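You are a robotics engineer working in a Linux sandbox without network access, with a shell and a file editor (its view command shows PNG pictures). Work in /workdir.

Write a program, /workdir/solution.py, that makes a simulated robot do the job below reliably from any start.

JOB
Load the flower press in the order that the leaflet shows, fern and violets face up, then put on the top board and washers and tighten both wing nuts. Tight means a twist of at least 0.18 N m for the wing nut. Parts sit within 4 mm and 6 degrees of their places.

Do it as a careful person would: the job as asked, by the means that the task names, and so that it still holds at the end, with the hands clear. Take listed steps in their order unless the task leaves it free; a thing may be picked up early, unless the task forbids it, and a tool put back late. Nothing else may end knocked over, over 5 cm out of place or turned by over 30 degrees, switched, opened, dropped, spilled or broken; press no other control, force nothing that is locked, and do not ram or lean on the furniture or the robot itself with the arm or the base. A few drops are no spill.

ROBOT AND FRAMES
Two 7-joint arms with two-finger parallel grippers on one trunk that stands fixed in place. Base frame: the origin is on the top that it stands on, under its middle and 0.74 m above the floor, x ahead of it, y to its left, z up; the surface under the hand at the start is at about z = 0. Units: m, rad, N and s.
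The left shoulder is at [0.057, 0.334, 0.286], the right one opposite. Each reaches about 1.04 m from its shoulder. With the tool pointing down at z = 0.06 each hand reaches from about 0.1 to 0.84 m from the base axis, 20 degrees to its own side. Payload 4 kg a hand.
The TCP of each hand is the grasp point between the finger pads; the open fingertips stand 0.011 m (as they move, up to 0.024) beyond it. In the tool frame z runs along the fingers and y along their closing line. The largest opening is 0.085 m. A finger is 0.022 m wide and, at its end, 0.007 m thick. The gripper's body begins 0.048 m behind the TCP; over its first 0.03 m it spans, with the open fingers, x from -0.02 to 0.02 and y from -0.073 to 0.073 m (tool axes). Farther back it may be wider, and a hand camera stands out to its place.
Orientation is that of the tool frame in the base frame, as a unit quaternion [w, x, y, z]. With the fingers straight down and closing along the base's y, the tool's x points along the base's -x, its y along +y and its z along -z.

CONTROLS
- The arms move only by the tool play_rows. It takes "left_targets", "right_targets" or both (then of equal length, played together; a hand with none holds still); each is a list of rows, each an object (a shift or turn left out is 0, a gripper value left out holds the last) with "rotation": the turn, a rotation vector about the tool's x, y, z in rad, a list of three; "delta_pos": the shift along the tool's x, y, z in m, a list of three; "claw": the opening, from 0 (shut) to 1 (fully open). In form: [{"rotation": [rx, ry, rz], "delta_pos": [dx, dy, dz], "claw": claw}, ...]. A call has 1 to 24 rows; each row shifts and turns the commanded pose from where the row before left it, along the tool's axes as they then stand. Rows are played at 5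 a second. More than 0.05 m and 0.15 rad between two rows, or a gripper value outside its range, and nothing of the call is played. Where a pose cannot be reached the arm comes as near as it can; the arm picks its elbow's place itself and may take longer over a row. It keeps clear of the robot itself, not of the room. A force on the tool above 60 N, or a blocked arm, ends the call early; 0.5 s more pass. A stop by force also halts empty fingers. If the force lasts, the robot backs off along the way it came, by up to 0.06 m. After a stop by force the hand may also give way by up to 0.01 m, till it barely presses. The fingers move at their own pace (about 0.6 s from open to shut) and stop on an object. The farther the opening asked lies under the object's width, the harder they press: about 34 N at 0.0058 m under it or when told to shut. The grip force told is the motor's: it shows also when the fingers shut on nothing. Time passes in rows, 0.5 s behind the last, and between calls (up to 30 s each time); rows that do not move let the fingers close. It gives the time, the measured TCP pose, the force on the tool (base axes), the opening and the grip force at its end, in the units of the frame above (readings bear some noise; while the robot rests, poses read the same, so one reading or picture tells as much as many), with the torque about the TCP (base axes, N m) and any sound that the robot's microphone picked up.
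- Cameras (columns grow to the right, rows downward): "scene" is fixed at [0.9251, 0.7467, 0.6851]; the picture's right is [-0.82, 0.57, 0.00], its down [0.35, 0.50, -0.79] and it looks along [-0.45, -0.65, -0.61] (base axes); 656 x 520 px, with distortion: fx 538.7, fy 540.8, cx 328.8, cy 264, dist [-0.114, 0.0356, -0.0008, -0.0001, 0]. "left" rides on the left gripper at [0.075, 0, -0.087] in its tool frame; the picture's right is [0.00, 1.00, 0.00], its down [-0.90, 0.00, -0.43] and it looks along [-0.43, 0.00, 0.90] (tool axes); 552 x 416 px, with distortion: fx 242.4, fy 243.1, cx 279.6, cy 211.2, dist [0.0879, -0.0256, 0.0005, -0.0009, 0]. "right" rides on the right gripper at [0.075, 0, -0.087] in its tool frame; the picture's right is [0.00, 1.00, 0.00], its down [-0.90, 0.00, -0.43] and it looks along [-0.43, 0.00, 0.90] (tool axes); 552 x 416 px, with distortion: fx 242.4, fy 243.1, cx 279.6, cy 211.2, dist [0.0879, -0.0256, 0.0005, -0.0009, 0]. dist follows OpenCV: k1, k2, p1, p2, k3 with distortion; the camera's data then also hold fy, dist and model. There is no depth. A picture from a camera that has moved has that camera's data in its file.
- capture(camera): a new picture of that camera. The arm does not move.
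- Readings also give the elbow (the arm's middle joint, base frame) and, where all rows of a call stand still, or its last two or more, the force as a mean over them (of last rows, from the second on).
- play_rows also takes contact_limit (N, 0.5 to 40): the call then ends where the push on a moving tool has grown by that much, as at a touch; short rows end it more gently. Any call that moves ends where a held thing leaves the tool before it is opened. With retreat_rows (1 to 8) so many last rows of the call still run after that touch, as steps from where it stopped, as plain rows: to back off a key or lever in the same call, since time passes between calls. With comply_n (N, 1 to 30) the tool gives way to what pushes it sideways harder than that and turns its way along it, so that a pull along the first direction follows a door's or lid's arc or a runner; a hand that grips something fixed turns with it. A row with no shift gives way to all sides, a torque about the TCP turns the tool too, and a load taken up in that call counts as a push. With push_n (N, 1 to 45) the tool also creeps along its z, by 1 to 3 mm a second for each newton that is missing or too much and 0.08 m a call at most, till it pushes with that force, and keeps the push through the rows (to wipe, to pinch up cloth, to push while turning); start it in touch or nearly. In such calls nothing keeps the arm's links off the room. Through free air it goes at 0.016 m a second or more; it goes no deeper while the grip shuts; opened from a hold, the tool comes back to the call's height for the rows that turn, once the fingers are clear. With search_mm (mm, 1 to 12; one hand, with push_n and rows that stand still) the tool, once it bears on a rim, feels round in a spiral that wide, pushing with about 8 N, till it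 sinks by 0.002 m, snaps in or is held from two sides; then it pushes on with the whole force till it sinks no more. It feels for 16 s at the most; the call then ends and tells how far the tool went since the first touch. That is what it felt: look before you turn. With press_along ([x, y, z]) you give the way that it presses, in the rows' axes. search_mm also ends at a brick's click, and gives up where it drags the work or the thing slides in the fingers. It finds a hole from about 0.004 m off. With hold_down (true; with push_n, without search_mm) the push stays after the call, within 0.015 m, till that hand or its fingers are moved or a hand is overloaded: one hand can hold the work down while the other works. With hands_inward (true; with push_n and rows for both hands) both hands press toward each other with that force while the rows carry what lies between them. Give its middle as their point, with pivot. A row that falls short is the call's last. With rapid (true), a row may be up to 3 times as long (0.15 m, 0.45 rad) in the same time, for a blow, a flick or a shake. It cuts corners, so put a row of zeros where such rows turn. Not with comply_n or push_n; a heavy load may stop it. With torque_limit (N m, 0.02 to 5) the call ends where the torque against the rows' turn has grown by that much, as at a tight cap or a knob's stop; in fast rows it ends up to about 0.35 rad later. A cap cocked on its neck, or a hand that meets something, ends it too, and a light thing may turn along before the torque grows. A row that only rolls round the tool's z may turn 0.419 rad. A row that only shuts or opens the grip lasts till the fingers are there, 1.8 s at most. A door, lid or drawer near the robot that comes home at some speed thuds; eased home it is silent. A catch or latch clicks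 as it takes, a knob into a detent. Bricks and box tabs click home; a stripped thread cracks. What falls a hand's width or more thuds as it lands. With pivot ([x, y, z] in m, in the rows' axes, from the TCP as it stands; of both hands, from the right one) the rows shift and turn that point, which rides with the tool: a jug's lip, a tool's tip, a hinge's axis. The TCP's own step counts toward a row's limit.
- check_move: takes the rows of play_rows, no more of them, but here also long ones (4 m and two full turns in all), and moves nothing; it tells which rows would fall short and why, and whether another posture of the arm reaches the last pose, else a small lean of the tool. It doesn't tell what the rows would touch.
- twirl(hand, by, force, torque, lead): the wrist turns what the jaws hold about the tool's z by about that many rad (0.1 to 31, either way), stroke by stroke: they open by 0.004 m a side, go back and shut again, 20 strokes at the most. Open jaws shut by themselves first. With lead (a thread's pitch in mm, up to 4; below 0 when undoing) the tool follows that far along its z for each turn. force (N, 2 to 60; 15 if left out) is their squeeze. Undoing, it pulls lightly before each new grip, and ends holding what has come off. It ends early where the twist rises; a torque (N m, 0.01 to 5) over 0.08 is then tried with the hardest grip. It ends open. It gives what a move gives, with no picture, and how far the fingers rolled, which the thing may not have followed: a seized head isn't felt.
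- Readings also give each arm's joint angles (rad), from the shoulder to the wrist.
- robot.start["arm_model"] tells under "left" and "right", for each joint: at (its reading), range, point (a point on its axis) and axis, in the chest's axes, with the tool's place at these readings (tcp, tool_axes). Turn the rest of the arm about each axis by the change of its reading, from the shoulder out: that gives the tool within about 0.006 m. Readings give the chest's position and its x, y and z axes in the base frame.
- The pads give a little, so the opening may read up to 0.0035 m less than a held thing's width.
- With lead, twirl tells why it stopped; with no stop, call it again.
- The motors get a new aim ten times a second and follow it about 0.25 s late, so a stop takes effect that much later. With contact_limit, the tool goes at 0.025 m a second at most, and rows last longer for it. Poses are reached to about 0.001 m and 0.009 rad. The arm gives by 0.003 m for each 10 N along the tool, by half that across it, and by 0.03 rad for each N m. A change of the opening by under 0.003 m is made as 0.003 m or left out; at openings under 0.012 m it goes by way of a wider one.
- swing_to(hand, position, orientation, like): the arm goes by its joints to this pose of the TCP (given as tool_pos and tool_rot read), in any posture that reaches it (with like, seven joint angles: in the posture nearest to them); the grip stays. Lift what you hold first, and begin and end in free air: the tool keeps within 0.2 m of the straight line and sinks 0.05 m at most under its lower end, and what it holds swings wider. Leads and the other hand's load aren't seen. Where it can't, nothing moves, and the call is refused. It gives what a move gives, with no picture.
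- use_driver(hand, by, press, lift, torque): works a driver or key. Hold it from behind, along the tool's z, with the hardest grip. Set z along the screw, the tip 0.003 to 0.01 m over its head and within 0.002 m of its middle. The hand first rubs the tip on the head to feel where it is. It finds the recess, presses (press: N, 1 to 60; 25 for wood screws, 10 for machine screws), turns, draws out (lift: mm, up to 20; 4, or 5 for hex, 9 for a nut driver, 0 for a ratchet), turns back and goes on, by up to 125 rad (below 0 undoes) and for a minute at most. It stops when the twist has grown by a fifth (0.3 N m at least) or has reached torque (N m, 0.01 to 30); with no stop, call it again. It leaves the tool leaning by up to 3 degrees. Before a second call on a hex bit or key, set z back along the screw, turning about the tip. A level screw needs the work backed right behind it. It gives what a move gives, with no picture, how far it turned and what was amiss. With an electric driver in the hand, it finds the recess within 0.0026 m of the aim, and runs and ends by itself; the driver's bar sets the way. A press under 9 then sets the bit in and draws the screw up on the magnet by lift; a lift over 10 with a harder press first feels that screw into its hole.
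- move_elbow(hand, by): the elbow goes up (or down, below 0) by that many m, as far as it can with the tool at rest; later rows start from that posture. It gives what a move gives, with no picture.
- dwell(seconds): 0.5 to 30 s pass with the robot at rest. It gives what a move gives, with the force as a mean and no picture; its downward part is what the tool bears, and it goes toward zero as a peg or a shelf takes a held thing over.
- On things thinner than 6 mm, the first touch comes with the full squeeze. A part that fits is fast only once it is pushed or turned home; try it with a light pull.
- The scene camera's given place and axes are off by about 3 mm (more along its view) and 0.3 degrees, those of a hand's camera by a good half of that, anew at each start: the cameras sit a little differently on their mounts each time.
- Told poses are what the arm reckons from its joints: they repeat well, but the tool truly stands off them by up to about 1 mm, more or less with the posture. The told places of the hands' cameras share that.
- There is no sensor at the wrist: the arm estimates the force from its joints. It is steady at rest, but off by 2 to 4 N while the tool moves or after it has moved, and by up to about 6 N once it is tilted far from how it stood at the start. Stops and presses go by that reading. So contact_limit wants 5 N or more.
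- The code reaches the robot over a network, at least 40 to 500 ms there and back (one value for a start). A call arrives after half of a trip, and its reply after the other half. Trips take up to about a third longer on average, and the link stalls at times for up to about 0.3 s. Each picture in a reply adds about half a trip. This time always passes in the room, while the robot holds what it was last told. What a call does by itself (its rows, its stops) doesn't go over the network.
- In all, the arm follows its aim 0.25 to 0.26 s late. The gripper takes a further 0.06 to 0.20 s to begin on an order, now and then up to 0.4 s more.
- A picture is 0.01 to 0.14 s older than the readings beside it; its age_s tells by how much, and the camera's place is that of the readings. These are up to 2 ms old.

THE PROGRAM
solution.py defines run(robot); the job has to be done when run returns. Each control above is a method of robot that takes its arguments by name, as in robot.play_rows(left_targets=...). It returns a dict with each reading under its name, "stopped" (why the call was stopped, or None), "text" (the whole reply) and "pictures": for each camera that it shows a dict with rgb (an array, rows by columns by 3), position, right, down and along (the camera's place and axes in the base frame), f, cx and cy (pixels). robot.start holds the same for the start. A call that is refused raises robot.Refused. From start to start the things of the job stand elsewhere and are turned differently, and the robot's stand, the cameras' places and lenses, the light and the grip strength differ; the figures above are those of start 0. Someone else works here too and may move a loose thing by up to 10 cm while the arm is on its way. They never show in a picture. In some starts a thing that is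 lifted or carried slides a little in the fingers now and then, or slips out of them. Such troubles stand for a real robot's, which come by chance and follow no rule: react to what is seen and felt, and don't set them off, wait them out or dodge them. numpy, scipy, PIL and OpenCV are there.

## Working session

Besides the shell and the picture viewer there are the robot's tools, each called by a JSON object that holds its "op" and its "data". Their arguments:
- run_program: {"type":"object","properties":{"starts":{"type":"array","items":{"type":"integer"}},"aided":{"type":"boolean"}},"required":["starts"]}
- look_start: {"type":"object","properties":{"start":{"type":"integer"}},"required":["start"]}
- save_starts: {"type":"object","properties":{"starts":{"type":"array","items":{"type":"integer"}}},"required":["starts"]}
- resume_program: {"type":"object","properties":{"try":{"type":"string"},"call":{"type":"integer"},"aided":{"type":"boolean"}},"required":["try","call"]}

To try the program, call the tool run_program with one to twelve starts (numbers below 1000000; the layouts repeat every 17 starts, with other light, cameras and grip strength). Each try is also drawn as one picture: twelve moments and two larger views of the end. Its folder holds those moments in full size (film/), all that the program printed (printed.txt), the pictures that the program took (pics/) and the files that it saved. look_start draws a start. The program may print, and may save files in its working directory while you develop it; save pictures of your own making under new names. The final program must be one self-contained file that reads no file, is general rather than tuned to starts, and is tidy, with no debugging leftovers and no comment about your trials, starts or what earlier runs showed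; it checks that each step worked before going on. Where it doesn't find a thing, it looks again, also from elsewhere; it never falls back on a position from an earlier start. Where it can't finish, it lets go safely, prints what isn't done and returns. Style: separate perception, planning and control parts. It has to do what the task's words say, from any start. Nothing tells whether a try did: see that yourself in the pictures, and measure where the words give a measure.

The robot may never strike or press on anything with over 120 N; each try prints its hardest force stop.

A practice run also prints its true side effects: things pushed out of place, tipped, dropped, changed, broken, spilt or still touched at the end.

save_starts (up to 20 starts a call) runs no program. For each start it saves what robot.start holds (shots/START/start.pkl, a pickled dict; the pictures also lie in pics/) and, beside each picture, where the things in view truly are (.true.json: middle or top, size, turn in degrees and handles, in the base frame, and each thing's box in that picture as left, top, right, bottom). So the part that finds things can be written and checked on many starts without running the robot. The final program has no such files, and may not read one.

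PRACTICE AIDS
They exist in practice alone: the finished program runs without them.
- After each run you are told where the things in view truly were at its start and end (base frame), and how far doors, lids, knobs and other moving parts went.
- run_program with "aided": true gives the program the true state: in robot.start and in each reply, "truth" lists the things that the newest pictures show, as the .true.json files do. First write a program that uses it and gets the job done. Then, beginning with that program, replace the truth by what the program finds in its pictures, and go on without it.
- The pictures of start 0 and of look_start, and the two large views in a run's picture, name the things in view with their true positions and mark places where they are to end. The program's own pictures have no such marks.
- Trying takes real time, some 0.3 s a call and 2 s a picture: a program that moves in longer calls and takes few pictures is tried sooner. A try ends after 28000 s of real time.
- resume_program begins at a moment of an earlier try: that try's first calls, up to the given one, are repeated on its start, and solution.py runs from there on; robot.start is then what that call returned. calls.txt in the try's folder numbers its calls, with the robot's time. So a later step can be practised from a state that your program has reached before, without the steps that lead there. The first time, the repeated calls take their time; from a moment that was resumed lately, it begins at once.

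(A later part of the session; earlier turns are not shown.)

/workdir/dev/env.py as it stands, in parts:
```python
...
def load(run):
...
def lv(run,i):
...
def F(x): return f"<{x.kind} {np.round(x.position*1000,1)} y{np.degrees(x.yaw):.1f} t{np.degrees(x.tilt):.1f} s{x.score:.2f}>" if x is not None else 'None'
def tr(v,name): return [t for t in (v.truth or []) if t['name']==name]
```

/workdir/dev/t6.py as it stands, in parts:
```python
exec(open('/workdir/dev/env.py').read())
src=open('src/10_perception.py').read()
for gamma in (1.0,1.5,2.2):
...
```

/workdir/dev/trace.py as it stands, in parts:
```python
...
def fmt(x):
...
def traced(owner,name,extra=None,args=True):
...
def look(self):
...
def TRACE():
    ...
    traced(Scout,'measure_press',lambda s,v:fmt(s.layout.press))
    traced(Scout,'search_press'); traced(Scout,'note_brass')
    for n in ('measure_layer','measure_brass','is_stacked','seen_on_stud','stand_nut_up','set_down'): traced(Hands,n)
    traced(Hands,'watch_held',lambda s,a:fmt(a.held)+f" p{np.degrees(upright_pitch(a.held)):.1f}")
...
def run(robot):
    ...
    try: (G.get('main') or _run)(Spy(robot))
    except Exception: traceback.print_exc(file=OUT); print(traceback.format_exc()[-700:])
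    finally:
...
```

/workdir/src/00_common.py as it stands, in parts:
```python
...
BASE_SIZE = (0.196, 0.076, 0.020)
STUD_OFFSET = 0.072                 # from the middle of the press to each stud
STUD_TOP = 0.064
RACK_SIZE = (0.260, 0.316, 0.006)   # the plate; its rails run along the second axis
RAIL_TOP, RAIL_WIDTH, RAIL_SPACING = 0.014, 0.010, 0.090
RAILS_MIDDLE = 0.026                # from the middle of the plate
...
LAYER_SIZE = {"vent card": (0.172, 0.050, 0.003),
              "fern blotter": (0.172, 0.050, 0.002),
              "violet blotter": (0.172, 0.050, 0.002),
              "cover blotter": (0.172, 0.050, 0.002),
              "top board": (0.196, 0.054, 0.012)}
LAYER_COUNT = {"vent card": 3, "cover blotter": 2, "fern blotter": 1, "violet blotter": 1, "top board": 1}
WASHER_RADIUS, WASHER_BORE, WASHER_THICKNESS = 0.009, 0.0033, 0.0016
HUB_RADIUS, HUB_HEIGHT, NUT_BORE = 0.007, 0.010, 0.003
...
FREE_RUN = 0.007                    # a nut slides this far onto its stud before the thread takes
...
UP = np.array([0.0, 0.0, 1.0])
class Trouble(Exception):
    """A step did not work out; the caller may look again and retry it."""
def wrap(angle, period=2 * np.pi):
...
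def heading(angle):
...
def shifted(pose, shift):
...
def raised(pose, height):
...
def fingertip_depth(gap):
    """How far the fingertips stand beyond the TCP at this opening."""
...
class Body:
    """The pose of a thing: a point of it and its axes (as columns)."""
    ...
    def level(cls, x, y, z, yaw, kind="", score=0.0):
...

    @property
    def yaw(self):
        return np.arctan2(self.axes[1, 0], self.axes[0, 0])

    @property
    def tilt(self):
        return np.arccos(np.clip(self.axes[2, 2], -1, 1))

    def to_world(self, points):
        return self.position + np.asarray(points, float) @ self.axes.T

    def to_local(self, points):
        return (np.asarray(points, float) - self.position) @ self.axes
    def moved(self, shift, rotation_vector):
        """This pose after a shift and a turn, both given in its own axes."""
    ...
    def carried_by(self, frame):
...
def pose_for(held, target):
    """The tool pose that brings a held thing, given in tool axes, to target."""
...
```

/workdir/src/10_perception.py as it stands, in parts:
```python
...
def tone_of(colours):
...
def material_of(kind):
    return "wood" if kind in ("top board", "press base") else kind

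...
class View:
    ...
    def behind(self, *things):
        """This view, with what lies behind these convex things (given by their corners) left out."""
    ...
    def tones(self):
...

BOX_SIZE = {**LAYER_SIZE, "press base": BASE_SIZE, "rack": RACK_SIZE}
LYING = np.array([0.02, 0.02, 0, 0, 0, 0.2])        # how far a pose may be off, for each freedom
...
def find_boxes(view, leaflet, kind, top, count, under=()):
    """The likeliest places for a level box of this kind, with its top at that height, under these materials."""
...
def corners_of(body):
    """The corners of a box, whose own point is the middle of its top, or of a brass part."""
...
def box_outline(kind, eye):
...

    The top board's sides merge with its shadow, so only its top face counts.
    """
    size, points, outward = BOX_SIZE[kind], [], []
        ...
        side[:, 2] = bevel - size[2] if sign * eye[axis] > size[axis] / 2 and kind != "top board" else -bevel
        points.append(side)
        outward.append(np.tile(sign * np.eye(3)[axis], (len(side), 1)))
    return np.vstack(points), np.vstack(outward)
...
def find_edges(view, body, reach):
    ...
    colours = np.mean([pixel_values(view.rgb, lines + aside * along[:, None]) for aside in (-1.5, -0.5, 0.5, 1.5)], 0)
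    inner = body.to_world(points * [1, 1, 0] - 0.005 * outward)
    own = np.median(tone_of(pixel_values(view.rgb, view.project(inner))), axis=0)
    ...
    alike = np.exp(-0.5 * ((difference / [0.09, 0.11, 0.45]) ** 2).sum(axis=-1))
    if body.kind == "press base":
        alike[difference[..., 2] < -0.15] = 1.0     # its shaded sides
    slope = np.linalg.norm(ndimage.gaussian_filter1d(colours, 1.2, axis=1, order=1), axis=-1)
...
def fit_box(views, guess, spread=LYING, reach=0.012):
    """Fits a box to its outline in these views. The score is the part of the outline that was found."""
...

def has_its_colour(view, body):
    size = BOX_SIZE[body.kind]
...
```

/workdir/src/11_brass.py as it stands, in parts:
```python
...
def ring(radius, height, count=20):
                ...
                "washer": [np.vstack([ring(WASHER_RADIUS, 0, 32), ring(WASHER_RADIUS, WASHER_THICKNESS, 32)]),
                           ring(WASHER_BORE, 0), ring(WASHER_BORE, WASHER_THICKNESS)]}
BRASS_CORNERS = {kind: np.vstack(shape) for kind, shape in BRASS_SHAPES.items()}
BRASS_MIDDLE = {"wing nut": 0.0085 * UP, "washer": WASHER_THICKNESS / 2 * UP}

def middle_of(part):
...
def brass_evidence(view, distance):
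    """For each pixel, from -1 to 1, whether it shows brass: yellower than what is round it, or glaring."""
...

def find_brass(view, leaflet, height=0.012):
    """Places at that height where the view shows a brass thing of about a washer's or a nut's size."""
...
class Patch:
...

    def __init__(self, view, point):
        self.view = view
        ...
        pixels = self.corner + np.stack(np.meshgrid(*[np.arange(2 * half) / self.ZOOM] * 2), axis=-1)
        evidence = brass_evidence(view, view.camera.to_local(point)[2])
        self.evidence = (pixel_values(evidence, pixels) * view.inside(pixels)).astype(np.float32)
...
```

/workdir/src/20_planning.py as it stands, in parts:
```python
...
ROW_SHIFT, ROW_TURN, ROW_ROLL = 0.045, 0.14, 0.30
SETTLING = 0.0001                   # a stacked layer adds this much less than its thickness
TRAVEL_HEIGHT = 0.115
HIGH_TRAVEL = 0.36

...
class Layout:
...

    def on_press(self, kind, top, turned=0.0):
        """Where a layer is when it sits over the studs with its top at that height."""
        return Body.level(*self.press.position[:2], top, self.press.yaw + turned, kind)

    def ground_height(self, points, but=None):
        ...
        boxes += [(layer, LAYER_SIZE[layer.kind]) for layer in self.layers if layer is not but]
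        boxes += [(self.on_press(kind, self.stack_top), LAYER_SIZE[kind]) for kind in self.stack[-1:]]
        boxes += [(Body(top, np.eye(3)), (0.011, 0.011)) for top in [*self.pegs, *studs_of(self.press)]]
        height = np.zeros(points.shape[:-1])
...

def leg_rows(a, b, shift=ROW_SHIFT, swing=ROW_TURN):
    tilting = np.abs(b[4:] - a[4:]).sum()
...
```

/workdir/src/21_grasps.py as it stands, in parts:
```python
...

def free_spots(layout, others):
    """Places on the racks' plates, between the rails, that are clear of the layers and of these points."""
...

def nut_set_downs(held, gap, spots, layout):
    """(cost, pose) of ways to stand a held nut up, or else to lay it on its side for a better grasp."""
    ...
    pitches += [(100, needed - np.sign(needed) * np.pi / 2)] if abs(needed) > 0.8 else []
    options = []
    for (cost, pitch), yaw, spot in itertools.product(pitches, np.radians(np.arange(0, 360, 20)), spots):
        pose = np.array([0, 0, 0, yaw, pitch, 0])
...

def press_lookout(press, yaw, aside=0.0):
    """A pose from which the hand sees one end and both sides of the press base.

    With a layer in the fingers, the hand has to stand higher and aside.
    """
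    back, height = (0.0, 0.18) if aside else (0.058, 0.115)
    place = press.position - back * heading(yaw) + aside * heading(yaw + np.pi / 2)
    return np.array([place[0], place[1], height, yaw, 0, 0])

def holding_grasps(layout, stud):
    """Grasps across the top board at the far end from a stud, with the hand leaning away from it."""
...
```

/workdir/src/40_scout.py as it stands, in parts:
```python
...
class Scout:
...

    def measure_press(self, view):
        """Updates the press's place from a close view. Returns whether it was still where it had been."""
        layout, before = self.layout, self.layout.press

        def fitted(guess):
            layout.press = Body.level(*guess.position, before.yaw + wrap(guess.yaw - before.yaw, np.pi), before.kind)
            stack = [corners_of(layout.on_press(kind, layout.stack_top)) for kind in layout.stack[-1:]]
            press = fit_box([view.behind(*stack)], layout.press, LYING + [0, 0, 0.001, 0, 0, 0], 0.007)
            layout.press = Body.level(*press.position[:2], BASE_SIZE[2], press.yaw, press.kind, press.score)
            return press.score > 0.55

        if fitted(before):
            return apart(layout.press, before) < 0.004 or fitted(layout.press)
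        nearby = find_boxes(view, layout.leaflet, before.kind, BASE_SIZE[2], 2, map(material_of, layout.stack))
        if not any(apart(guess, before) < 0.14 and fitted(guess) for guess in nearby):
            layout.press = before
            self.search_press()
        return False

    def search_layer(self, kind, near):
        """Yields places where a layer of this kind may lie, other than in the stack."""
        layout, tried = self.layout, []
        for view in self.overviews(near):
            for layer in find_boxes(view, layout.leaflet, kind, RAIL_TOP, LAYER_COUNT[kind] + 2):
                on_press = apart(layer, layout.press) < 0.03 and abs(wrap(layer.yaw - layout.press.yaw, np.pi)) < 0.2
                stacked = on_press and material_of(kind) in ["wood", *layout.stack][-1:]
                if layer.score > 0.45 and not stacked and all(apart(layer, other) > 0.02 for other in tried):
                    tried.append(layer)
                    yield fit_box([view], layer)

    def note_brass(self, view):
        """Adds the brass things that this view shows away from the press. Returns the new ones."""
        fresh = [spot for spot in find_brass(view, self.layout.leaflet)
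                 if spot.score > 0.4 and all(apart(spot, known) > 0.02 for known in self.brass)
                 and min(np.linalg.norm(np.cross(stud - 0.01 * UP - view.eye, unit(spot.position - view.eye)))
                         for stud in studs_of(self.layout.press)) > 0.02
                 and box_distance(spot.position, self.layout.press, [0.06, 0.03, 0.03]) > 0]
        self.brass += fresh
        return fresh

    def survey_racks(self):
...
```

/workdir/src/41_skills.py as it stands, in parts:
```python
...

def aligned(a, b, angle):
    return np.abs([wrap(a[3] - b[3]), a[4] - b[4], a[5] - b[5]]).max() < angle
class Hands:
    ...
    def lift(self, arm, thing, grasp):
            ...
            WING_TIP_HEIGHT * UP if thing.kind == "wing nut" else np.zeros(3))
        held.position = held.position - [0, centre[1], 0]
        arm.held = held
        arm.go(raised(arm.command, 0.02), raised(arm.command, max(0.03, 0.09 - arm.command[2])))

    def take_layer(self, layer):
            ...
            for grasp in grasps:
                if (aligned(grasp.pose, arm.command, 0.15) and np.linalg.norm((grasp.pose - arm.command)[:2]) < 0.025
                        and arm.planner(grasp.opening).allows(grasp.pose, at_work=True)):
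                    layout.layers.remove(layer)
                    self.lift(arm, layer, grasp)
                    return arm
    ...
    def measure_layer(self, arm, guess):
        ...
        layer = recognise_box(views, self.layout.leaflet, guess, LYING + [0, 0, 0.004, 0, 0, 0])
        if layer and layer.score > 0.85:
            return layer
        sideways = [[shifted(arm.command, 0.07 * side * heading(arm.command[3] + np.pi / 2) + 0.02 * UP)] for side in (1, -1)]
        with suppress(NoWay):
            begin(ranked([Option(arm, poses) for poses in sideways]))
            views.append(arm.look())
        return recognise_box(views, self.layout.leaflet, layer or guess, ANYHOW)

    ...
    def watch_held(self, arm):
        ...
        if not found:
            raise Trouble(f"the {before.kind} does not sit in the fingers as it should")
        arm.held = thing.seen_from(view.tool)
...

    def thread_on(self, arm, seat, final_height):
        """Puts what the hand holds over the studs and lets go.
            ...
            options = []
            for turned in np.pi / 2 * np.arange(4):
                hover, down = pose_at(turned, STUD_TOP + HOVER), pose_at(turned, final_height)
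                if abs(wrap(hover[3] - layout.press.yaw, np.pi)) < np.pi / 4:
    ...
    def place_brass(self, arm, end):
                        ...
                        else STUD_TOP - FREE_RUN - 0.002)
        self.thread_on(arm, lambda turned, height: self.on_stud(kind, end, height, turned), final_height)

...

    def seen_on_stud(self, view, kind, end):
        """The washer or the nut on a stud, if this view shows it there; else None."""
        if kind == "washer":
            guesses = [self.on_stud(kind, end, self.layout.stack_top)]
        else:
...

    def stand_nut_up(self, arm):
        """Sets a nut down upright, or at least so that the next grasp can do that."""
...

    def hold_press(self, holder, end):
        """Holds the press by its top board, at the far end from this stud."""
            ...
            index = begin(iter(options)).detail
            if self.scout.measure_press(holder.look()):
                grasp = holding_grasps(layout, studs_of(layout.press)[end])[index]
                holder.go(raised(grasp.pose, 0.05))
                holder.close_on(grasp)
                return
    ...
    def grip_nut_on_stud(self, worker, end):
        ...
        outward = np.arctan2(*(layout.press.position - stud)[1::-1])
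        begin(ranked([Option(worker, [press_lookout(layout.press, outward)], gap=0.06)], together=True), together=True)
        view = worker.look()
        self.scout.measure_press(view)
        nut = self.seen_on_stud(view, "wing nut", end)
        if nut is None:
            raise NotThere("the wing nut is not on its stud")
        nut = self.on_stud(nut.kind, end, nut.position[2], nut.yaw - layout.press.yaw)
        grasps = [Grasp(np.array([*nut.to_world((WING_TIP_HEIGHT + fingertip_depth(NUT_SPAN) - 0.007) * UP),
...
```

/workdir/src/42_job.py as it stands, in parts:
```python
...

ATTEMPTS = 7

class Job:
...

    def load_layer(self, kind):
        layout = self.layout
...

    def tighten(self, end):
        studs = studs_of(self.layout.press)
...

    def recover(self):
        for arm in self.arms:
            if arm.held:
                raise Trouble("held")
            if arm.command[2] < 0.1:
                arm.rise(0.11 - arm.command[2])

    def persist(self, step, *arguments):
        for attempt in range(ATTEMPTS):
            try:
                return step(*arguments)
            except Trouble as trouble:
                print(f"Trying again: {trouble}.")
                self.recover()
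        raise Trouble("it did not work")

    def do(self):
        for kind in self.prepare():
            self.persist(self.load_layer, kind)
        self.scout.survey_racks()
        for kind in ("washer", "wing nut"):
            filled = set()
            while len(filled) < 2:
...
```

View /workdir/dev/a.png

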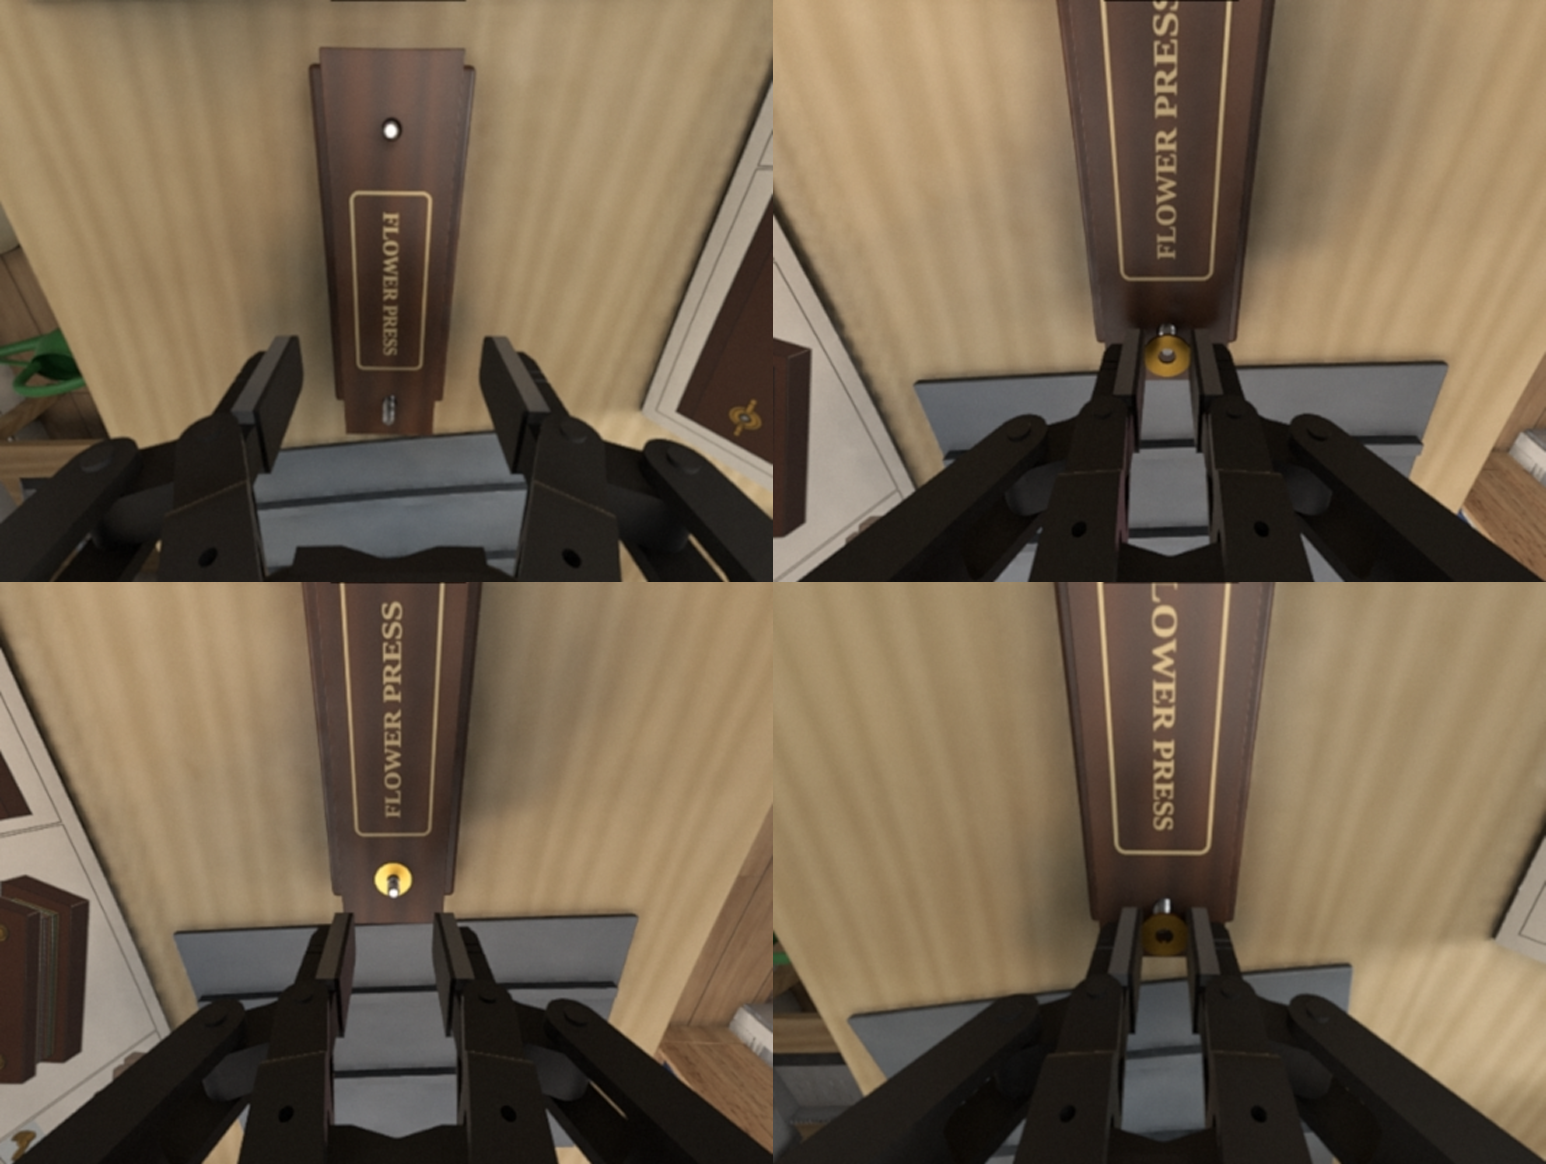

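```bash
cd /workdir; python3 - <<'EOF'
import re
def sub(path,old,new,count=1):
    s=open(path).read(); assert s.count(old)>=1,(path,old[:60]); open(path,'w').write(s.replace(old,new,count))
P='src/00_common.py'
sub(P,'STUD_TOP = 0.064\n','STUD_RADIUS, STUD_TOP = 0.003, 0.064\n')
sub(P,'WASHER_RADIUS, WASHER_BORE','''SETTLING = 0.0001                   # a stacked layer adds this much less than its thickness
FULL_STACK = sum((LAYER_SIZE[kind][2] - SETTLING) * count for kind, count in LAYER_COUNT.items())
WASHER_RADIUS, WASHER_BORE''')
P='src/20_planning.py'
sub(P,'SETTLING = 0.0001                   # a stacked layer adds this much less than its thickness\n','')
sub(P,'''    def on_press(self, kind, top, turned=0.0):
        """Where a layer is when it sits over the studs with its top at that height."""
        return Body.level(*self.press.position[:2], top, self.press.yaw + turned, kind)
''','''    @property
    def top_of_press(self):
        if not self.stack:
            return self.press
        return Body.level(*self.press.position[:2], self.stack_top, self.press.yaw, self.stack[-1])

    def seat(self, kind, underside, end=None, turned=0.0):
        """The pose of a layer over both studs, or of a brass part over the one at that end."""
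        if kind in LAYER_SIZE:
            return Body.level(*self.press.position[:2], underside + LAYER_SIZE[kind][2], self.press.yaw + turned, kind)
        return Body.level(*studs_of(self.press)[end][:2], underside, self.press.yaw + turned, kind)
''')
sub(P,'''        boxes += [(self.on_press(kind, self.stack_top), LAYER_SIZE[kind]) for kind in self.stack[-1:]]
''','''        boxes += [(self.top_of_press, BOX_SIZE[self.top_of_press.kind])]
''')
sub(P,'''def leg_rows(''','''def bores_of(thing):
    """The lower mouths of the holes that go over the studs."""
    if thing.kind in LAYER_SIZE:
        return thing.to_world([[s * STUD_OFFSET, 0, -LAYER_SIZE[thing.kind][2]] for s in (-1, 1)])
    return thing.position[None]


def leg_rows(''')
P='src/10_perception.py'
sub(P,'if kind in ("top board", "press base") else','if kind in ("top board", "press base", "closed press") else')
sub(P,'"press base": BASE_SIZE, "rack"','"press base": BASE_SIZE, "closed press": BASE_SIZE, "rack"')
sub(P,'''    The top board's sides merge with its shadow, so only its top face counts.
''','''    The top board's sides merge with its shadow, so only its top face counts. The closed press has
    the sides of its base and the ends of its top board.
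''')
sub(P,'''        points.append(side)
''','''        if kind == "closed press" and axis == 0:
            side[:, 1:] = side[:, 1:] * [0.6, 0] + [0, FULL_STACK - bevel]
        points.append(side)
''')
sub(P,'''body.to_world(points * [1, 1, 0] - 0.005 * outward)''','''body.to_world(np.maximum(points, [-1, -1, 0]) - 0.005 * outward)''')
sub(P,'''    if body.kind == "press base":
''','''    if BOX_SIZE[body.kind] is BASE_SIZE:
''')
sub(P,'''def has_its_colour(''','''def lies_at(view, expected):
    """Whether the view shows this box within a few millimetres of where it is expected."""
    box = fit_box([view], expected, np.array([0.004, 0.004, 0.003, 0.015, 0.06, 0.04]), 0.006)
    error = np.abs(corners_of(box) - corners_of(expected)).max(axis=0)
    return bool(box.score > 0.5 and has_its_colour(view, box) and (error < [0.004, 0.004, 0.005]).all())


def has_its_colour(''')
P='src/11_brass.py'
sub(P,'''ring(WASHER_BORE, 0), ring(WASHER_BORE, WASHER_THICKNESS)]}
''','''ring(WASHER_BORE, 0), ring(WASHER_BORE, WASHER_THICKNESS)],
                "stud": [np.vstack([ring(STUD_RADIUS, -0.015), ring(STUD_RADIUS, -0.001), ring(0.0022, 0)]),
                         ring(1e-5, 0), ring(1e-5, 0)]}
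''')
sub(P,'"washer": WASHER_THICKNESS / 2 * UP}','"washer": WASHER_THICKNESS / 2 * UP, "stud": -0.007 * UP}')
sub(P,'''def find_brass(''','''def steel_evidence(view, distance):
    """For each pixel, from -1 to 1, whether it shows steel rather than the top board's red wood."""
    window = int(0.012 * view.focal[0] / distance) * 2 + 1
    wood = tone_of(cv2.medianBlur(view.rgb.astype(np.uint8), window).astype(np.float32)) - view.cast
    grey = (0.55 * wood[..., 0] - view.tones[..., 0]) / 0.06
    return np.clip(np.minimum(grey, np.maximum(0.0, (view.tones[..., 2] - wood[..., 2] + 0.3) / 0.5)), -1, 1)


def find_brass(''')
sub(P,'def __init__(self, view, point):','def __init__(self, view, point, metal=brass_evidence):')
sub(P,'evidence = brass_evidence(view, view.camera','evidence = metal(view, view.camera')
P='src/21_grasps.py'
s=open(P).read()
a=s.index('def press_lookout'); b=s.index('def holding_grasps')
s=s[:a]+'''def press_lookout(press, yaw, aside=0.0):
    """A pose from which the hand sees the press. With a layer in the fingers, it stands higher and aside."""
    place = press.position + aside * heading(yaw + np.pi / 2)
    return np.array([place[0], place[1], 0.18 if aside else 0.115, yaw, 0, 0])


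'''+s[b:]
a=s.index('def free_spots'); b=s.index('def nut_set_downs')
s=s[:a]+'''def free_spots(layout, others, across=RAILS_MIDDLE, height=0.0):
    """(place, yaw) on a line along each rack, clear of the layers and of these points."""
    spots = [(rack.to_world([across, y, height]), rack.yaw) for rack in layout.racks for y in (-0.123, -0.041, 0.041, 0.123)]
    taken = [layer.position for layer in layout.layers] + list(others)
    return [spot for spot in spots if all(np.linalg.norm(spot[0] - point) > 0.06 for point in taken)]


def flat_set_downs(held, layout, others):
    """(cost, pose) of ways to lay a layer across the rails, or a washer on one, where the fingers can take it again."""
    if held.kind == "washer":
        spots = [spot for side in (1, -1) for spot in free_spots(layout, others, RAILS_MIDDLE + side * RAIL_SPACING / 2)]
        yaws, top = (np.pi / 2, -np.pi / 2), RAIL_TOP
    else:
        spots, yaws, top = free_spots(layout, others), (0, np.pi), RAIL_TOP + LAYER_SIZE[held.kind][2]
    in_hand = np.arctan2(held.axes[1, 0], -held.axes[0, 0])
    return [(0.0, pose_for(held, Body.level(*spot[:2], top, yaw + turned + in_hand * (held.kind == "washer"))))
            for spot, yaw in spots for turned in yaws]


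'''+s[b:]
s=s.replace('''def nut_set_downs(held, gap, spots, layout):''','''def nut_set_downs(held, gap, layout, others):''')
s=s.replace('''    options = []
    for (cost, pitch), yaw, spot in itertools.product(pitches, np.radians(np.arange(0, 360, 20)), spots):''','''    options, spots = [], [spot for spot, _ in free_spots(layout, others)]
    for (cost, pitch), yaw, spot in itertools.product(pitches, np.radians(np.arange(0, 360, 20)), spots):''')
open(P,'w').write(s)

P='src/40_scout.py'
s=open(P).read()
a=s.index('    def measure_press'); b=s.index('    def search_layer')
s=s[:a]+'''    def measure_press(self, view):
        """Updates the press's place from a view from above. Returns whether the view was good for that."""
        layout, before = self.layout, self.layout.press
        closed = "top board" in layout.stack

        def fitted(guess):
            layout.press = Body.level(*guess.position, before.yaw + wrap(guess.yaw - before.yaw, np.pi), before.kind)
            covered = [corners_of(layout.top_of_press)] * (bool(layout.stack) and not closed)
            guess = Body(layout.press.position, layout.press.axes, "closed press" if closed else before.kind)
            press = fit_box([view.behind(*covered)], guess, LYING + [0, 0, 0.0005, 0, 0, 0], 0.006)
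            layout.press = Body.level(*press.position[:2], BASE_SIZE[2], press.yaw, before.kind, press.score)
            return press.score > 0.6

        if fitted(before):
            return apart(layout.press, before) < 0.004 or fitted(layout.press)
        nearby = find_boxes(view, layout.leaflet, before.kind, BASE_SIZE[2], 2, map(material_of, layout.stack))
        if not any(apart(guess, before) < 0.14 and fitted(guess) for guess in nearby):
            layout.press = before
        return False

    def locate_press(self):
        """Measures the press with an empty hand's camera. Returns the last view."""
        layout = self.layout
        for _ in range(4):
            before = layout.press
            view = begin(ranked([Option(arm, [press_lookout(before, before.yaw + turned)], gap=0.07)
                                 for arm in self.arms for turned in (0, np.pi)])).arm.look()
            if self.measure_press(view):
                return view
            if layout.press is before:
                self.search_press()
        raise Trouble("the press is not to be seen from close by")

    def pinpoint_stud(self, view, end, has_washer):
        """Corrects the closed press's place by a close view of one stud, or of the washer on it."""
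        layout = self.layout
        guess = layout.seat("washer", layout.stack_top, end) if has_washer else layout.seat("stud", STUD_TOP, end)
        patch = Patch(view, middle_of(guess), brass_evidence if has_washer else steel_evidence)
        found = refine_brass([patch], guess, np.array([0.001, 0.001, 0, 0, 0, 0]))
        if found.score > 0.4 and apart(found, guess) < 0.0025:
            layout.press.position = layout.press.position + found.position - guess.position
        return found

'''+s[b:]
open(P,'w').write(s)

P='src/41_skills.py'
s=open(P).read()
s=s.replace('''                if (aligned(grasp.pose, arm.command, 0.15) and np.linalg.norm((grasp.pose - arm.command)[:2]) < 0.025
                        and arm.planner(grasp.opening).allows(grasp.pose, at_work=True)):
                    layout.layers.remove(layer)
''','''                if (aligned(grasp.pose, arm.command, 0.15) and np.linalg.norm((grasp.pose - arm.command)[:2]) < 0.025
                        and arm.planner(grasp.opening).allows(grasp.pose, at_work=True)):
                    layout.layers.remove(layer)
''')
s=s.replace('''        if layer and layer.score > 0.85:
            return layer
        sideways = [[shifted(arm.command, 0.07 * side * heading(arm.command[3] + np.pi / 2) + 0.02 * UP)] for side in (1, -1)]
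        with suppress(NoWay):
            begin(ranked([Option(arm, poses) for poses in sideways]))
            views.append(arm.look())
''','''        if layer and layer.score > 0.8:
            return layer
        here = arm.command.copy()
        with suppress(NoWay):
            begin(ranked([Option(arm, [shifted(here, side * heading(here[3] + np.pi / 2) + 0.02 * UP)]) for side in (0.07, -0.07)]))
            views.append(arm.look())
            arm.travel(here)
''')
a=s.index('    def thread_on'); b=s.index('    def seen_on_stud')
s=s[:a]+'''    def pose_over(self, arm, underside, end, turned):
        return pose_for(arm.held, self.layout.seat(arm.held.kind, underside, end, turned))

    def carry_to_press(self, arm, final_height, end, asides):
        """Carries what the hand holds to where the press is in view. Returns the turn that it will go on with."""
        press, options = self.layout.press, []
        for turned in np.pi / 2 * np.arange(4) + (0.0 if end is None else wrap(arm.command[3] - press.yaw
                                                                               - arm.held.carried_by(arm.frame).yaw
                                                                               + press.yaw, np.pi / 2) * -1):
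            hover, down = (self.pose_over(arm, height, end, turned) for height in (STUD_TOP + HOVER, final_height))
            if abs(wrap(hover[3] - press.yaw, np.pi)) < np.pi / 4:
                outward = end is not None and heading(hover[3]) @ (hover[:3] - press.position) > 0
                options += [Option(arm, [press_lookout(press, hover[3], aside), raised(hover, 0.025)], [hover, down],
                                   10 * outward, detail=turned) for aside in asides]
        return begin(ranked(options)).detail

    def thread_on(self, arm, final_height, end, turned):
        """Lowers what the hand holds over the studs, feeling round if it misses, and lets go."""
        for probe in PROBES:
            arm.go(self.pose_over(arm, STUD_TOP + HOVER, end, turned))
            self.watch_held(arm)
            aside = arm.frame.axes @ [*probe, 0] / 1000
            arm.settle(shifted(self.pose_over(arm, STUD_TOP + HOVER, end, turned), aside))
            arm.lower(shifted(self.pose_over(arm, final_height, end, turned), aside), step=0.003)
            slid = self.watch_held(arm)[1]
            if bores_of(arm.held.carried_by(arm.frame))[:, 2].max() < STUD_TOP - 0.0035 and slid < 0.004:
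                arm.let_go()
                arm.go(raised(arm.command, 0.03), raised(arm.command, TRAVEL_HEIGHT - arm.command[2]))
                return
            arm.rise(HOVER)
        raise Trouble(f"the {arm.held.kind} does not go over the studs")

    def release_height(self, arm):
        """As low over the stack as the underside of a held thing gets without the fingertips touching."""
        overhang = fingertip_depth(arm.gap) - corners_of(arm.held)[:, 2].max()
        return self.layout.stack_top + 0.001 + (0.0 if arm.held.kind == "top board" else max(overhang, 0.0))

    def place_layer(self, arm):
        turned = self.carry_to_press(arm, self.release_height(arm), None, (0.115, -0.115))
        if not lies_at(self.watch_held(arm)[0], self.layout.top_of_press):
            raise Trouble("the press is not where it was")
        arm.go(self.pose_over(arm, STUD_TOP + 0.03, None, turned))
        self.thread_on(arm, self.release_height(arm), None, turned)

    def place_brass(self, arm, end):
        is_nut = arm.held.kind == "wing nut"
        final_height = STUD_TOP - FREE_RUN - 0.002 if is_nut else self.release_height(arm)
        for _ in range(2):
            turned = self.carry_to_press(arm, final_height, end, (0.0,))
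            if self.scout.measure_press(self.watch_held(arm)[0]):
                arm.go(self.pose_over(arm, STUD_TOP + 0.03, end, turned))
                self.scout.pinpoint_stud(self.watch_held(arm)[0], end, is_nut)
                return self.thread_on(arm, final_height, end, turned)
        raise Trouble("the press is not where it was")

    def is_stacked(self, view, kind):
        """Whether this view shows a layer of this kind lying flat over the studs, on top of the stack."""
        layout = self.layout
        if kind == "top board":
            closed = Body(layout.press.position, layout.press.axes, "closed press")
            return lies_at(view, closed) and has_its_colour(view, layout.seat(kind, layout.stack_top))
        return lies_at(view, layout.seat(kind, layout.stack_top))

'''+s[b:]
s=s.replace('self.on_stud(kind, end, self.layout.stack_top)','self.layout.seat(kind, self.layout.stack_top, end)')
s=s.replace('self.on_stud(kind, end, height, turned)','self.layout.seat(kind, height, end, turned)')
s=s.replace('self.on_stud(nut.kind, end, nut.position[2], nut.yaw - layout.press.yaw)','layout.seat(nut.kind, nut.position[2], end, nut.yaw - layout.press.yaw)')
a=s.index('    def stand_nut_up'); b=s.index('    def hold_press')
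s=s[:a]+'''    def put_aside(self, arm):
        """Sets what the hand holds down on a rack; a nut upright, or so that the next grasp can do that."""
        with suppress(BadGrip):
            self.watch_held(arm)
        others = [part.position for part in self.scout.brass]
        ways = (nut_set_downs(arm.held, arm.gap, self.layout, others) if arm.held.kind == "wing nut"
                else flat_set_downs(arm.held, self.layout, others))
        self.set_down(arm, begin(ranked([Option(arm, [raised(pose, 0.06)], [pose], cost) for cost, pose in ways])).work[0])

    def set_down(self, arm, pose):
        arm.go(raised(pose, 0.02))
        arm.lower(raised(pose, -0.001), step=0.002)
        thing = arm.held.carried_by(arm.frame)
        (self.layout.layers if thing.kind in LAYER_SIZE else self.scout.brass).append(thing)
        arm.let_go()
        arm.go(raised(arm.command, 0.03), raised(arm.command, 0.07))

'''+s[b:]
s=s.replace('''def aligned(''','''class BadGrip(Trouble):
    """A held thing does not sit in the fingers as it should."""


def aligned(''')
s=s.replace('raise Trouble(f"the {before.kind} does not sit','raise BadGrip(f"the {before.kind} does not sit')
s=s.replace('''        for turned in np.pi / 2 * np.arange(4) + (0.0 if end is None else wrap(arm.command[3] - press.yaw
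                                                                               - arm.held.carried_by(arm.frame).yaw
                                                                               + press.yaw, np.pi / 2) * -1):
''','''        for turned in np.pi / 2 * np.arange(4):
''')
s=s.replace('''        held.position = held.position - [0, centre[1], 0]
''','''        held.position = held.position - [0, centre[1], 0]
        if thing.kind == "washer":
            held = held.moved(np.zeros(3), np.arctan2(*(held.axes.T @ [-1, 0, 0])[1::-1]) * UP)
''')
s=s.replace('''            if self.scout.measure_press(holder.look()):
                grasp = holding_grasps(layout, studs_of(layout.press)[end])[index]
                holder.go(raised(grasp.pose, 0.05))
''','''            if self.scout.measure_press(holder.look()):
                grasp = holding_grasps(layout, studs_of(layout.press)[end])[index]
                holder.travel(raised(grasp.pose, 0.05))
''')
s=s.replace('''        begin(ranked([Option(worker, [press_lookout(layout.press, outward)], gap=0.06)], together=True), together=True)
        view = worker.look()
        self.scout.measure_press(view)
        nut = self.seen_on_stud(view, "wing nut", end)
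''','''        above = np.array([*stud[:2], 0.135, outward, 0, 0])
        options = [Option(worker, [above + [0, 0, 0, turned, 0, 0]], gap=0.06) for turned in np.pi / 2 * np.arange(4)]
        begin(ranked(options, together=True), together=True)
        nut = self.seen_on_stud(worker.look(), "wing nut", end)
''')
open(P,'w').write(s)
P='src/21_grasps.py'
sub(P,'''    in_hand = np.arctan2(held.axes[1, 0], -held.axes[0, 0])
    return [(0.0, pose_for(held, Body.level(*spot[:2], top, yaw + turned + in_hand * (held.kind == "washer"))))
            for spot, yaw in spots for turned in yaws]
''','''    return [(0.0, pose_for(held, Body.level(*spot[:2], top, yaw + turned))) for spot, yaw in spots for turned in yaws]
''')

P='src/42_job.py'
s=open(P).read()
a=s.index('    def load_layer'); b=s.index('    def tighten')
s=s[:a]+'''    def load_layer(self, again, kind):
        layout, hands = self.layout, self.hands
        view = self.scout.locate_press() if again else None
        if not (again and hands.is_stacked(view, kind)):
            busy = min(self.arms, key=lambda arm: arm.parked)
            known = sorted((layer for layer in layout.layers if layer.kind == kind),
                           key=lambda layer: np.linalg.norm(layer.position - shoulder(busy.side)))
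            arm = self.take(itertools.chain(known, self.scout.search_layer(kind, busy.command[:3])), hands.take_layer)
            hands.place_layer(arm)
            view = arm.look()
            if not hands.is_stacked(view, kind):
                raise Trouble(f"the {kind} does not lie flat on the stack")
        layout.stack.append(kind)
        if not self.scout.measure_press(view):
            self.scout.locate_press()

    def put_on_stud(self, again, kind, filled):
        hands = self.hands
        if again:
            view = self.scout.locate_press()
            landed = {end for end in {0, 1} - filled if hands.seen_on_stud(view, kind, end)}
            if landed:
                return filled.update(landed)
        near = min(self.arms, key=lambda arm: arm.parked).command[:3]
        for _ in range(4):
            arm = self.take(self.scout.search_brass(kind, near), lambda spot: hands.take_brass(spot, kind))
            if kind == "washer" or abs(upright_pitch(arm.held)) < 0.4:
                break
            hands.put_aside(arm)
            near = self.scout.brass[-1].position
        else:
            raise Trouble("the wing nut does not stand up")
        studs = studs_of(self.layout.press)
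        end = min({0, 1} - filled, key=lambda end: np.linalg.norm(studs[end] - shoulder(arm.side)))
        hands.place_brass(arm, end)
        if not hands.seen_on_stud(arm.look(), kind, end):
            raise Trouble(f"the {kind} is not on its stud")
        filled.add(end)

'''+s[b:]
s=s.replace('def tighten(self, end):','def tighten(self, again, end):')
a=s.index('    def recover'); b=s.index('    def do')
s=s[:a]+'''    def recover(self):
        """Empties the hands and lifts them clear."""
        for arm in sorted(self.arms, key=lambda arm: -arm.command[2]):
            if not arm.held and arm.reading("finger_force") > 5:
                arm.let_go()
            if arm.command[2] < 0.1:
                arm.rise(TRAVEL_HEIGHT - arm.command[2])
        for arm in self.arms:
            if arm.held:
                self.hands.put_aside(arm)

    def persist(self, step, *arguments):
        """Does a step, and after a trouble does it again from empty hands."""
        for attempt in range(ATTEMPTS):
            try:
                self.recover()
                return step(attempt > 0, *arguments)
            except Trouble as trouble:
                print(f"Trouble: {trouble}.")
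        raise Trouble("it did not work")

'''+s[b:]
s=s.replace('ATTEMPTS = 7','ATTEMPTS = 3')
open(P,'w').write(s)
P='dev/trace.py'
sub(P,"'stand_nut_up'","'put_aside'")
sub(P,"traced(Scout,'search_press');","traced(Scout,'search_press'); traced(None,'lies_at'); traced(Scout,'pinpoint_stud',lambda s,*a:fmt(s.layout.press));")
sub(P,"print(traceback.format_exc()[-700:])","print(traceback.format_exc()[-200:])")
EOF
grep -n "on_press\|on_stud(" src/*.py; cat > /tmp/a.py <<'EOF'
import sys; sys.path.insert(0,'/workdir/dev')
from env import *
class R: pass
for run in ('011_start0','011_start3','011_start5','011_start8'):
    L=load(run)
    for i,e in enumerate(L):
        if len(e)<4 or not e[3]['press']: continue
        v=lv(run,i); lay=Layout(press=v.press,stack=list(v.info['stack'])); t=tr(v,'press base')
        if not t: continue
        t=t[0]; z=v.tool.position[2]
        lay.press=Body.level(*t['centre'][:2],0.02,np.radians(t['yaw']),'press base')
        if v.held and z>0.17 and z<0.19:
            vv=v.behind(corners_of(v.held.carried_by(v.tool)))
            b=fit_box([vv],lay.top_of_press,np.array([0.004, 0.004, 0.003, 0.015, 0.06, 0.04]), 0.006)
            print(run,i,'side',lies_at(vv,lay.top_of_press),F(b),t['centre'])
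        elif not v.held and abs(z-0.11)<0.003 and np.linalg.norm(v.tool.position[:2]-lay.press.position[:2])<0.02:
            lay.stack.append(['vent card','fern blotter','cover blotter','vent card','violet blotter','cover blotter','vent card','top board'][len(lay.stack)])
            sc=Scout(None,[],lay); ok=sc.measure_press(v); print(run,i,'   top',e[0],ok,F(lay.press),t['centre'],lies_at(v,lay.top_of_press))
EOF
python3 /tmp/a.py
```

```text
src/40_scout.py:155:                on_press = apart(layer, layout.press) < 0.03 and abs(wrap(layer.yaw - layout.press.yaw, np.pi)) < 0.2
src/40_scout.py:156:                stacked = on_press and material_of(kind) in ["wood", *layout.stack][-1:]
src/41_skills.py:198:    def seen_on_stud(self, view, kind, end):
src/41_skills.py:248:    def grip_nut_on_stud(self, worker, end):
src/41_skills.py:255:        nut = self.seen_on_stud(worker.look(), "wing nut", end)
src/42_job.py:49:    def put_on_stud(self, again, kind, filled):
src/42_job.py:53:            landed = {end for end in {0, 1} - filled if hands.seen_on_stud(view, kind, end)}
src/42_job.py:68:        if not hands.seen_on_stud(arm.look(), kind, end):
src/42_job.py:76:        self.hands.grip_nut_on_stud(worker, end)
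011_start0 1    top left True <press base [449.9  78.5  20. ] y89.7 t0.0 s0.96> [0.45, 0.08, 0.032] False
011_start0 2    top left True <press base [449.7  82.1  20. ] y89.8 t0.0 s0.96> [0.45, 0.08, 0.032] False
011_start0 3    top right True <press base [452.   80.1  20. ] y90.1 t0.0 s0.92> [0.45, 0.08, 0.032] False
011_start0 6 side True <press base [452.3  81.7  17.9] y89.6 t1.3 s0.91> [0.45, 0.08, 0.032]
011_start0 13    top right True <press base [451.2  80.7  20. ] y90.1 t0.0 s0.96> [0.45, 0.08, 0.032] True
011_start0 15 side False <vent card [448.3  81.6  20. ] y90.6 t2.8 s0.89> [0.45, 0.08, 0.032]
011_start0 18    top left True <press base [449.7  80.4  20. ] y89.9 t0.0 s0.97> [0.45, 0.08, 0.032] True
011_start0 20 side True <fern blotter [448.4  81.2  23. ] y90.8 t1.9 s0.92> [0.45, 0.08, 0.032]
011_start0 23    top left True <press base [449.7  80.4  20. ] y89.9 t0.0 s0.95> [0.45, 0.08, 0.032] True
011_start0 25 side True <cover blotter [449.7  80.9  26.3] y90.3 t1.5 s0.91> [0.45, 0.08, 0.032]
011_start0 28    top left True <press base [449.8  80.4  20. ] y89.9 t0.0 s1.00> [0.45, 0.08, 0.032] True
011_start0 30 side False <vent card [446.2  81.6  27.1] y90.9 t3.1 s0.92> [0.45, 0.08, 0.032]
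011_start0 33    top left True <press base [449.7  80.4  20. ] y89.9 t0.0 s1.00> [0.45, 0.08, 0.032] True
011_start0 35 side True <violet blotter [451.   80.6  31. ] y89.3 t1.0 s0.92> [0.45, 0.08, 0.032]
011_start0 46    top left True <press base [450.1  80.4  20. ] y90.0 t0.0 s1.00> [0.451, 0.08, 0.032] True
011_start0 48 side True <cover blotter [451.3  80.5  32.2] y90.3 t1.1 s0.92> [0.451, 0.08, 0.032]
011_start0 51    top right True <press base [451.8  81.3  20. ] y90.1 t0.0 s1.00> [0.451, 0.08, 0.032] True
011_start0 53 side True <vent card [453.4  80.6  35.9] y90.9 t3.3 s0.86> [0.451, 0.08, 0.032]
011_start3 6 side True <press base [451.8 -20.7  18.9] y90.4 t1.4 s0.91> [0.45, -0.02, 0.032]
011_start3 15    top left True <press base [450.5 -19.6  20. ] y89.9 t0.0 s0.97> [0.45, -0.02, 0.032] True
011_start3 17 side False <vent card [453.4 -20.1  20.6] y90.7 t2.7 s0.88> [0.45, -0.02, 0.032]
011_start3 20    top left True <press base [450.8 -19.9  20. ] y89.6 t0.0 s0.96> [0.451, -0.02, 0.032] True
011_start3 22 side True <fern blotter [450.3 -20.4  23. ] y89.5 t2.0 s0.92> [0.451, -0.02, 0.032]
011_start3 25    top left True <press base [450.9 -19.9  20. ] y89.7 t0.0 s0.99> [0.451, -0.02, 0.032] True
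011_start3 27 side True <cover blotter [451.1 -19.8  26.2] y89.4 t1.6 s0.96> [0.451, -0.02, 0.032]
011_start3 30    top left True <press base [450.7 -19.8  20. ] y89.7 t0.0 s1.00> [0.451, -0.02, 0.032] True
011_start3 32 side False <vent card [450.2 -18.8  26.8] y88.4 t2.8 s0.88> [0.451, -0.02, 0.032]
011_start3 35    top right True <press base [452.9 -20.2  20. ] y89.5 t0.0 s1.00> [0.451, -0.02, 0.032] True
011_start3 37 side True <violet blotter [452.8 -19.1  30. ] y89.3 t1.2 s0.96> [0.451, -0.02, 0.032]
011_start3 40    top right True <press base [453.4 -20.1  20. ] y89.4 t0.0 s1.00> [0.452, -0.02, 0.032] True
011_start3 42 side True <cover blotter [453.5 -19.9  33.2] y89.2 t0.9 s0.96> [0.452, -0.02, 0.032]
011_start3 47    top right True <press base [453.9 -20.5  20. ] y89.7 t0.0 s1.00> [0.452, -0.02, 0.032] True
011_start3 65 side False <vent card [457.8 -21.8  32.8] y90.7 t3.5 s0.78> [0.452, -0.02, 0.032]
011_start5 3    top right False <press base [418.  -6.  20.] y112.0 t0.0 s0.00> [0.418, -0.006, 0.032] False
011_start5 6 side True <press base [419.5  -7.1  18.7] y112.2 t0.8 s0.91> [0.418, -0.006, 0.032]
011_start5 13    top left True <press base [418.2  -7.2  20. ] y111.9 t0.0 s0.96> [0.418, -0.006, 0.032] True
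011_start5 15 side False <vent card [421.   -5.6  21.3] y112.8 t2.3 s0.92> [0.418, -0.006, 0.032]
011_start5 18    top left True <press base [418.7  -7.4  20. ] y112.1 t0.0 s0.97> [0.419, -0.007, 0.032] True
011_start5 20 side True <fern blotter [421.2  -8.2  24.3] y112.5 t1.4 s0.92> [0.419, -0.007, 0.032]
011_start5 27    top left True <press base [418.9  -7.7  20. ] y112.1 t0.0 s0.99> [0.419, -0.007, 0.032] True
011_start5 29 side True <cover blotter [421.3  -7.6  26.7] y112.6 t1.2 s0.99> [0.419, -0.007, 0.032]
011_start5 36    top left True <press base [419.1  -7.7  20. ] y112.3 t0.0 s0.99> [0.419, -0.007, 0.032] True
011_start5 38 side False <vent card [422.9  -6.   27.6] y113.2 t2.5 s0.88> [0.419, -0.007, 0.032]
011_start8 1    top left True <press base [427.1 -16.7  20. ] y109.9 t0.0 s0.96> [0.426, -0.018, 0.032] False
011_start8 3    top right False <press base [426. -18.  20.] y110.0 t0.0 s0.00> [0.426, -0.018, 0.032] False
011_start8 4    top right False <press base [426. -18.  20.] y110.0 t0.0 s0.00> [0.426, -0.018, 0.032] False
011_start8 6 side True <press base [426.6 -17.6  18.1] y109.4 t1.4 s0.95> [0.426, -0.018, 0.032]
011_start8 11 side False <vent card [424.8 -19.8  19.8] y109.0 t3.0 s0.92> [0.427, -0.018, 0.032]
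011_start8 13 side False <vent card [424.3 -19.6  19.8] y109.1 t3.0 s0.92> [0.427, -0.018, 0.032]
011_start8 15 side False <vent card [424.8 -19.4  19.9] y109.0 t3.0 s0.92> [0.427, -0.018, 0.032]
011_start8 17 side False <vent card [424.5 -19.8  19.5] y109.0 t2.9 s0.92> [0.427, -0.018, 0.032]
```

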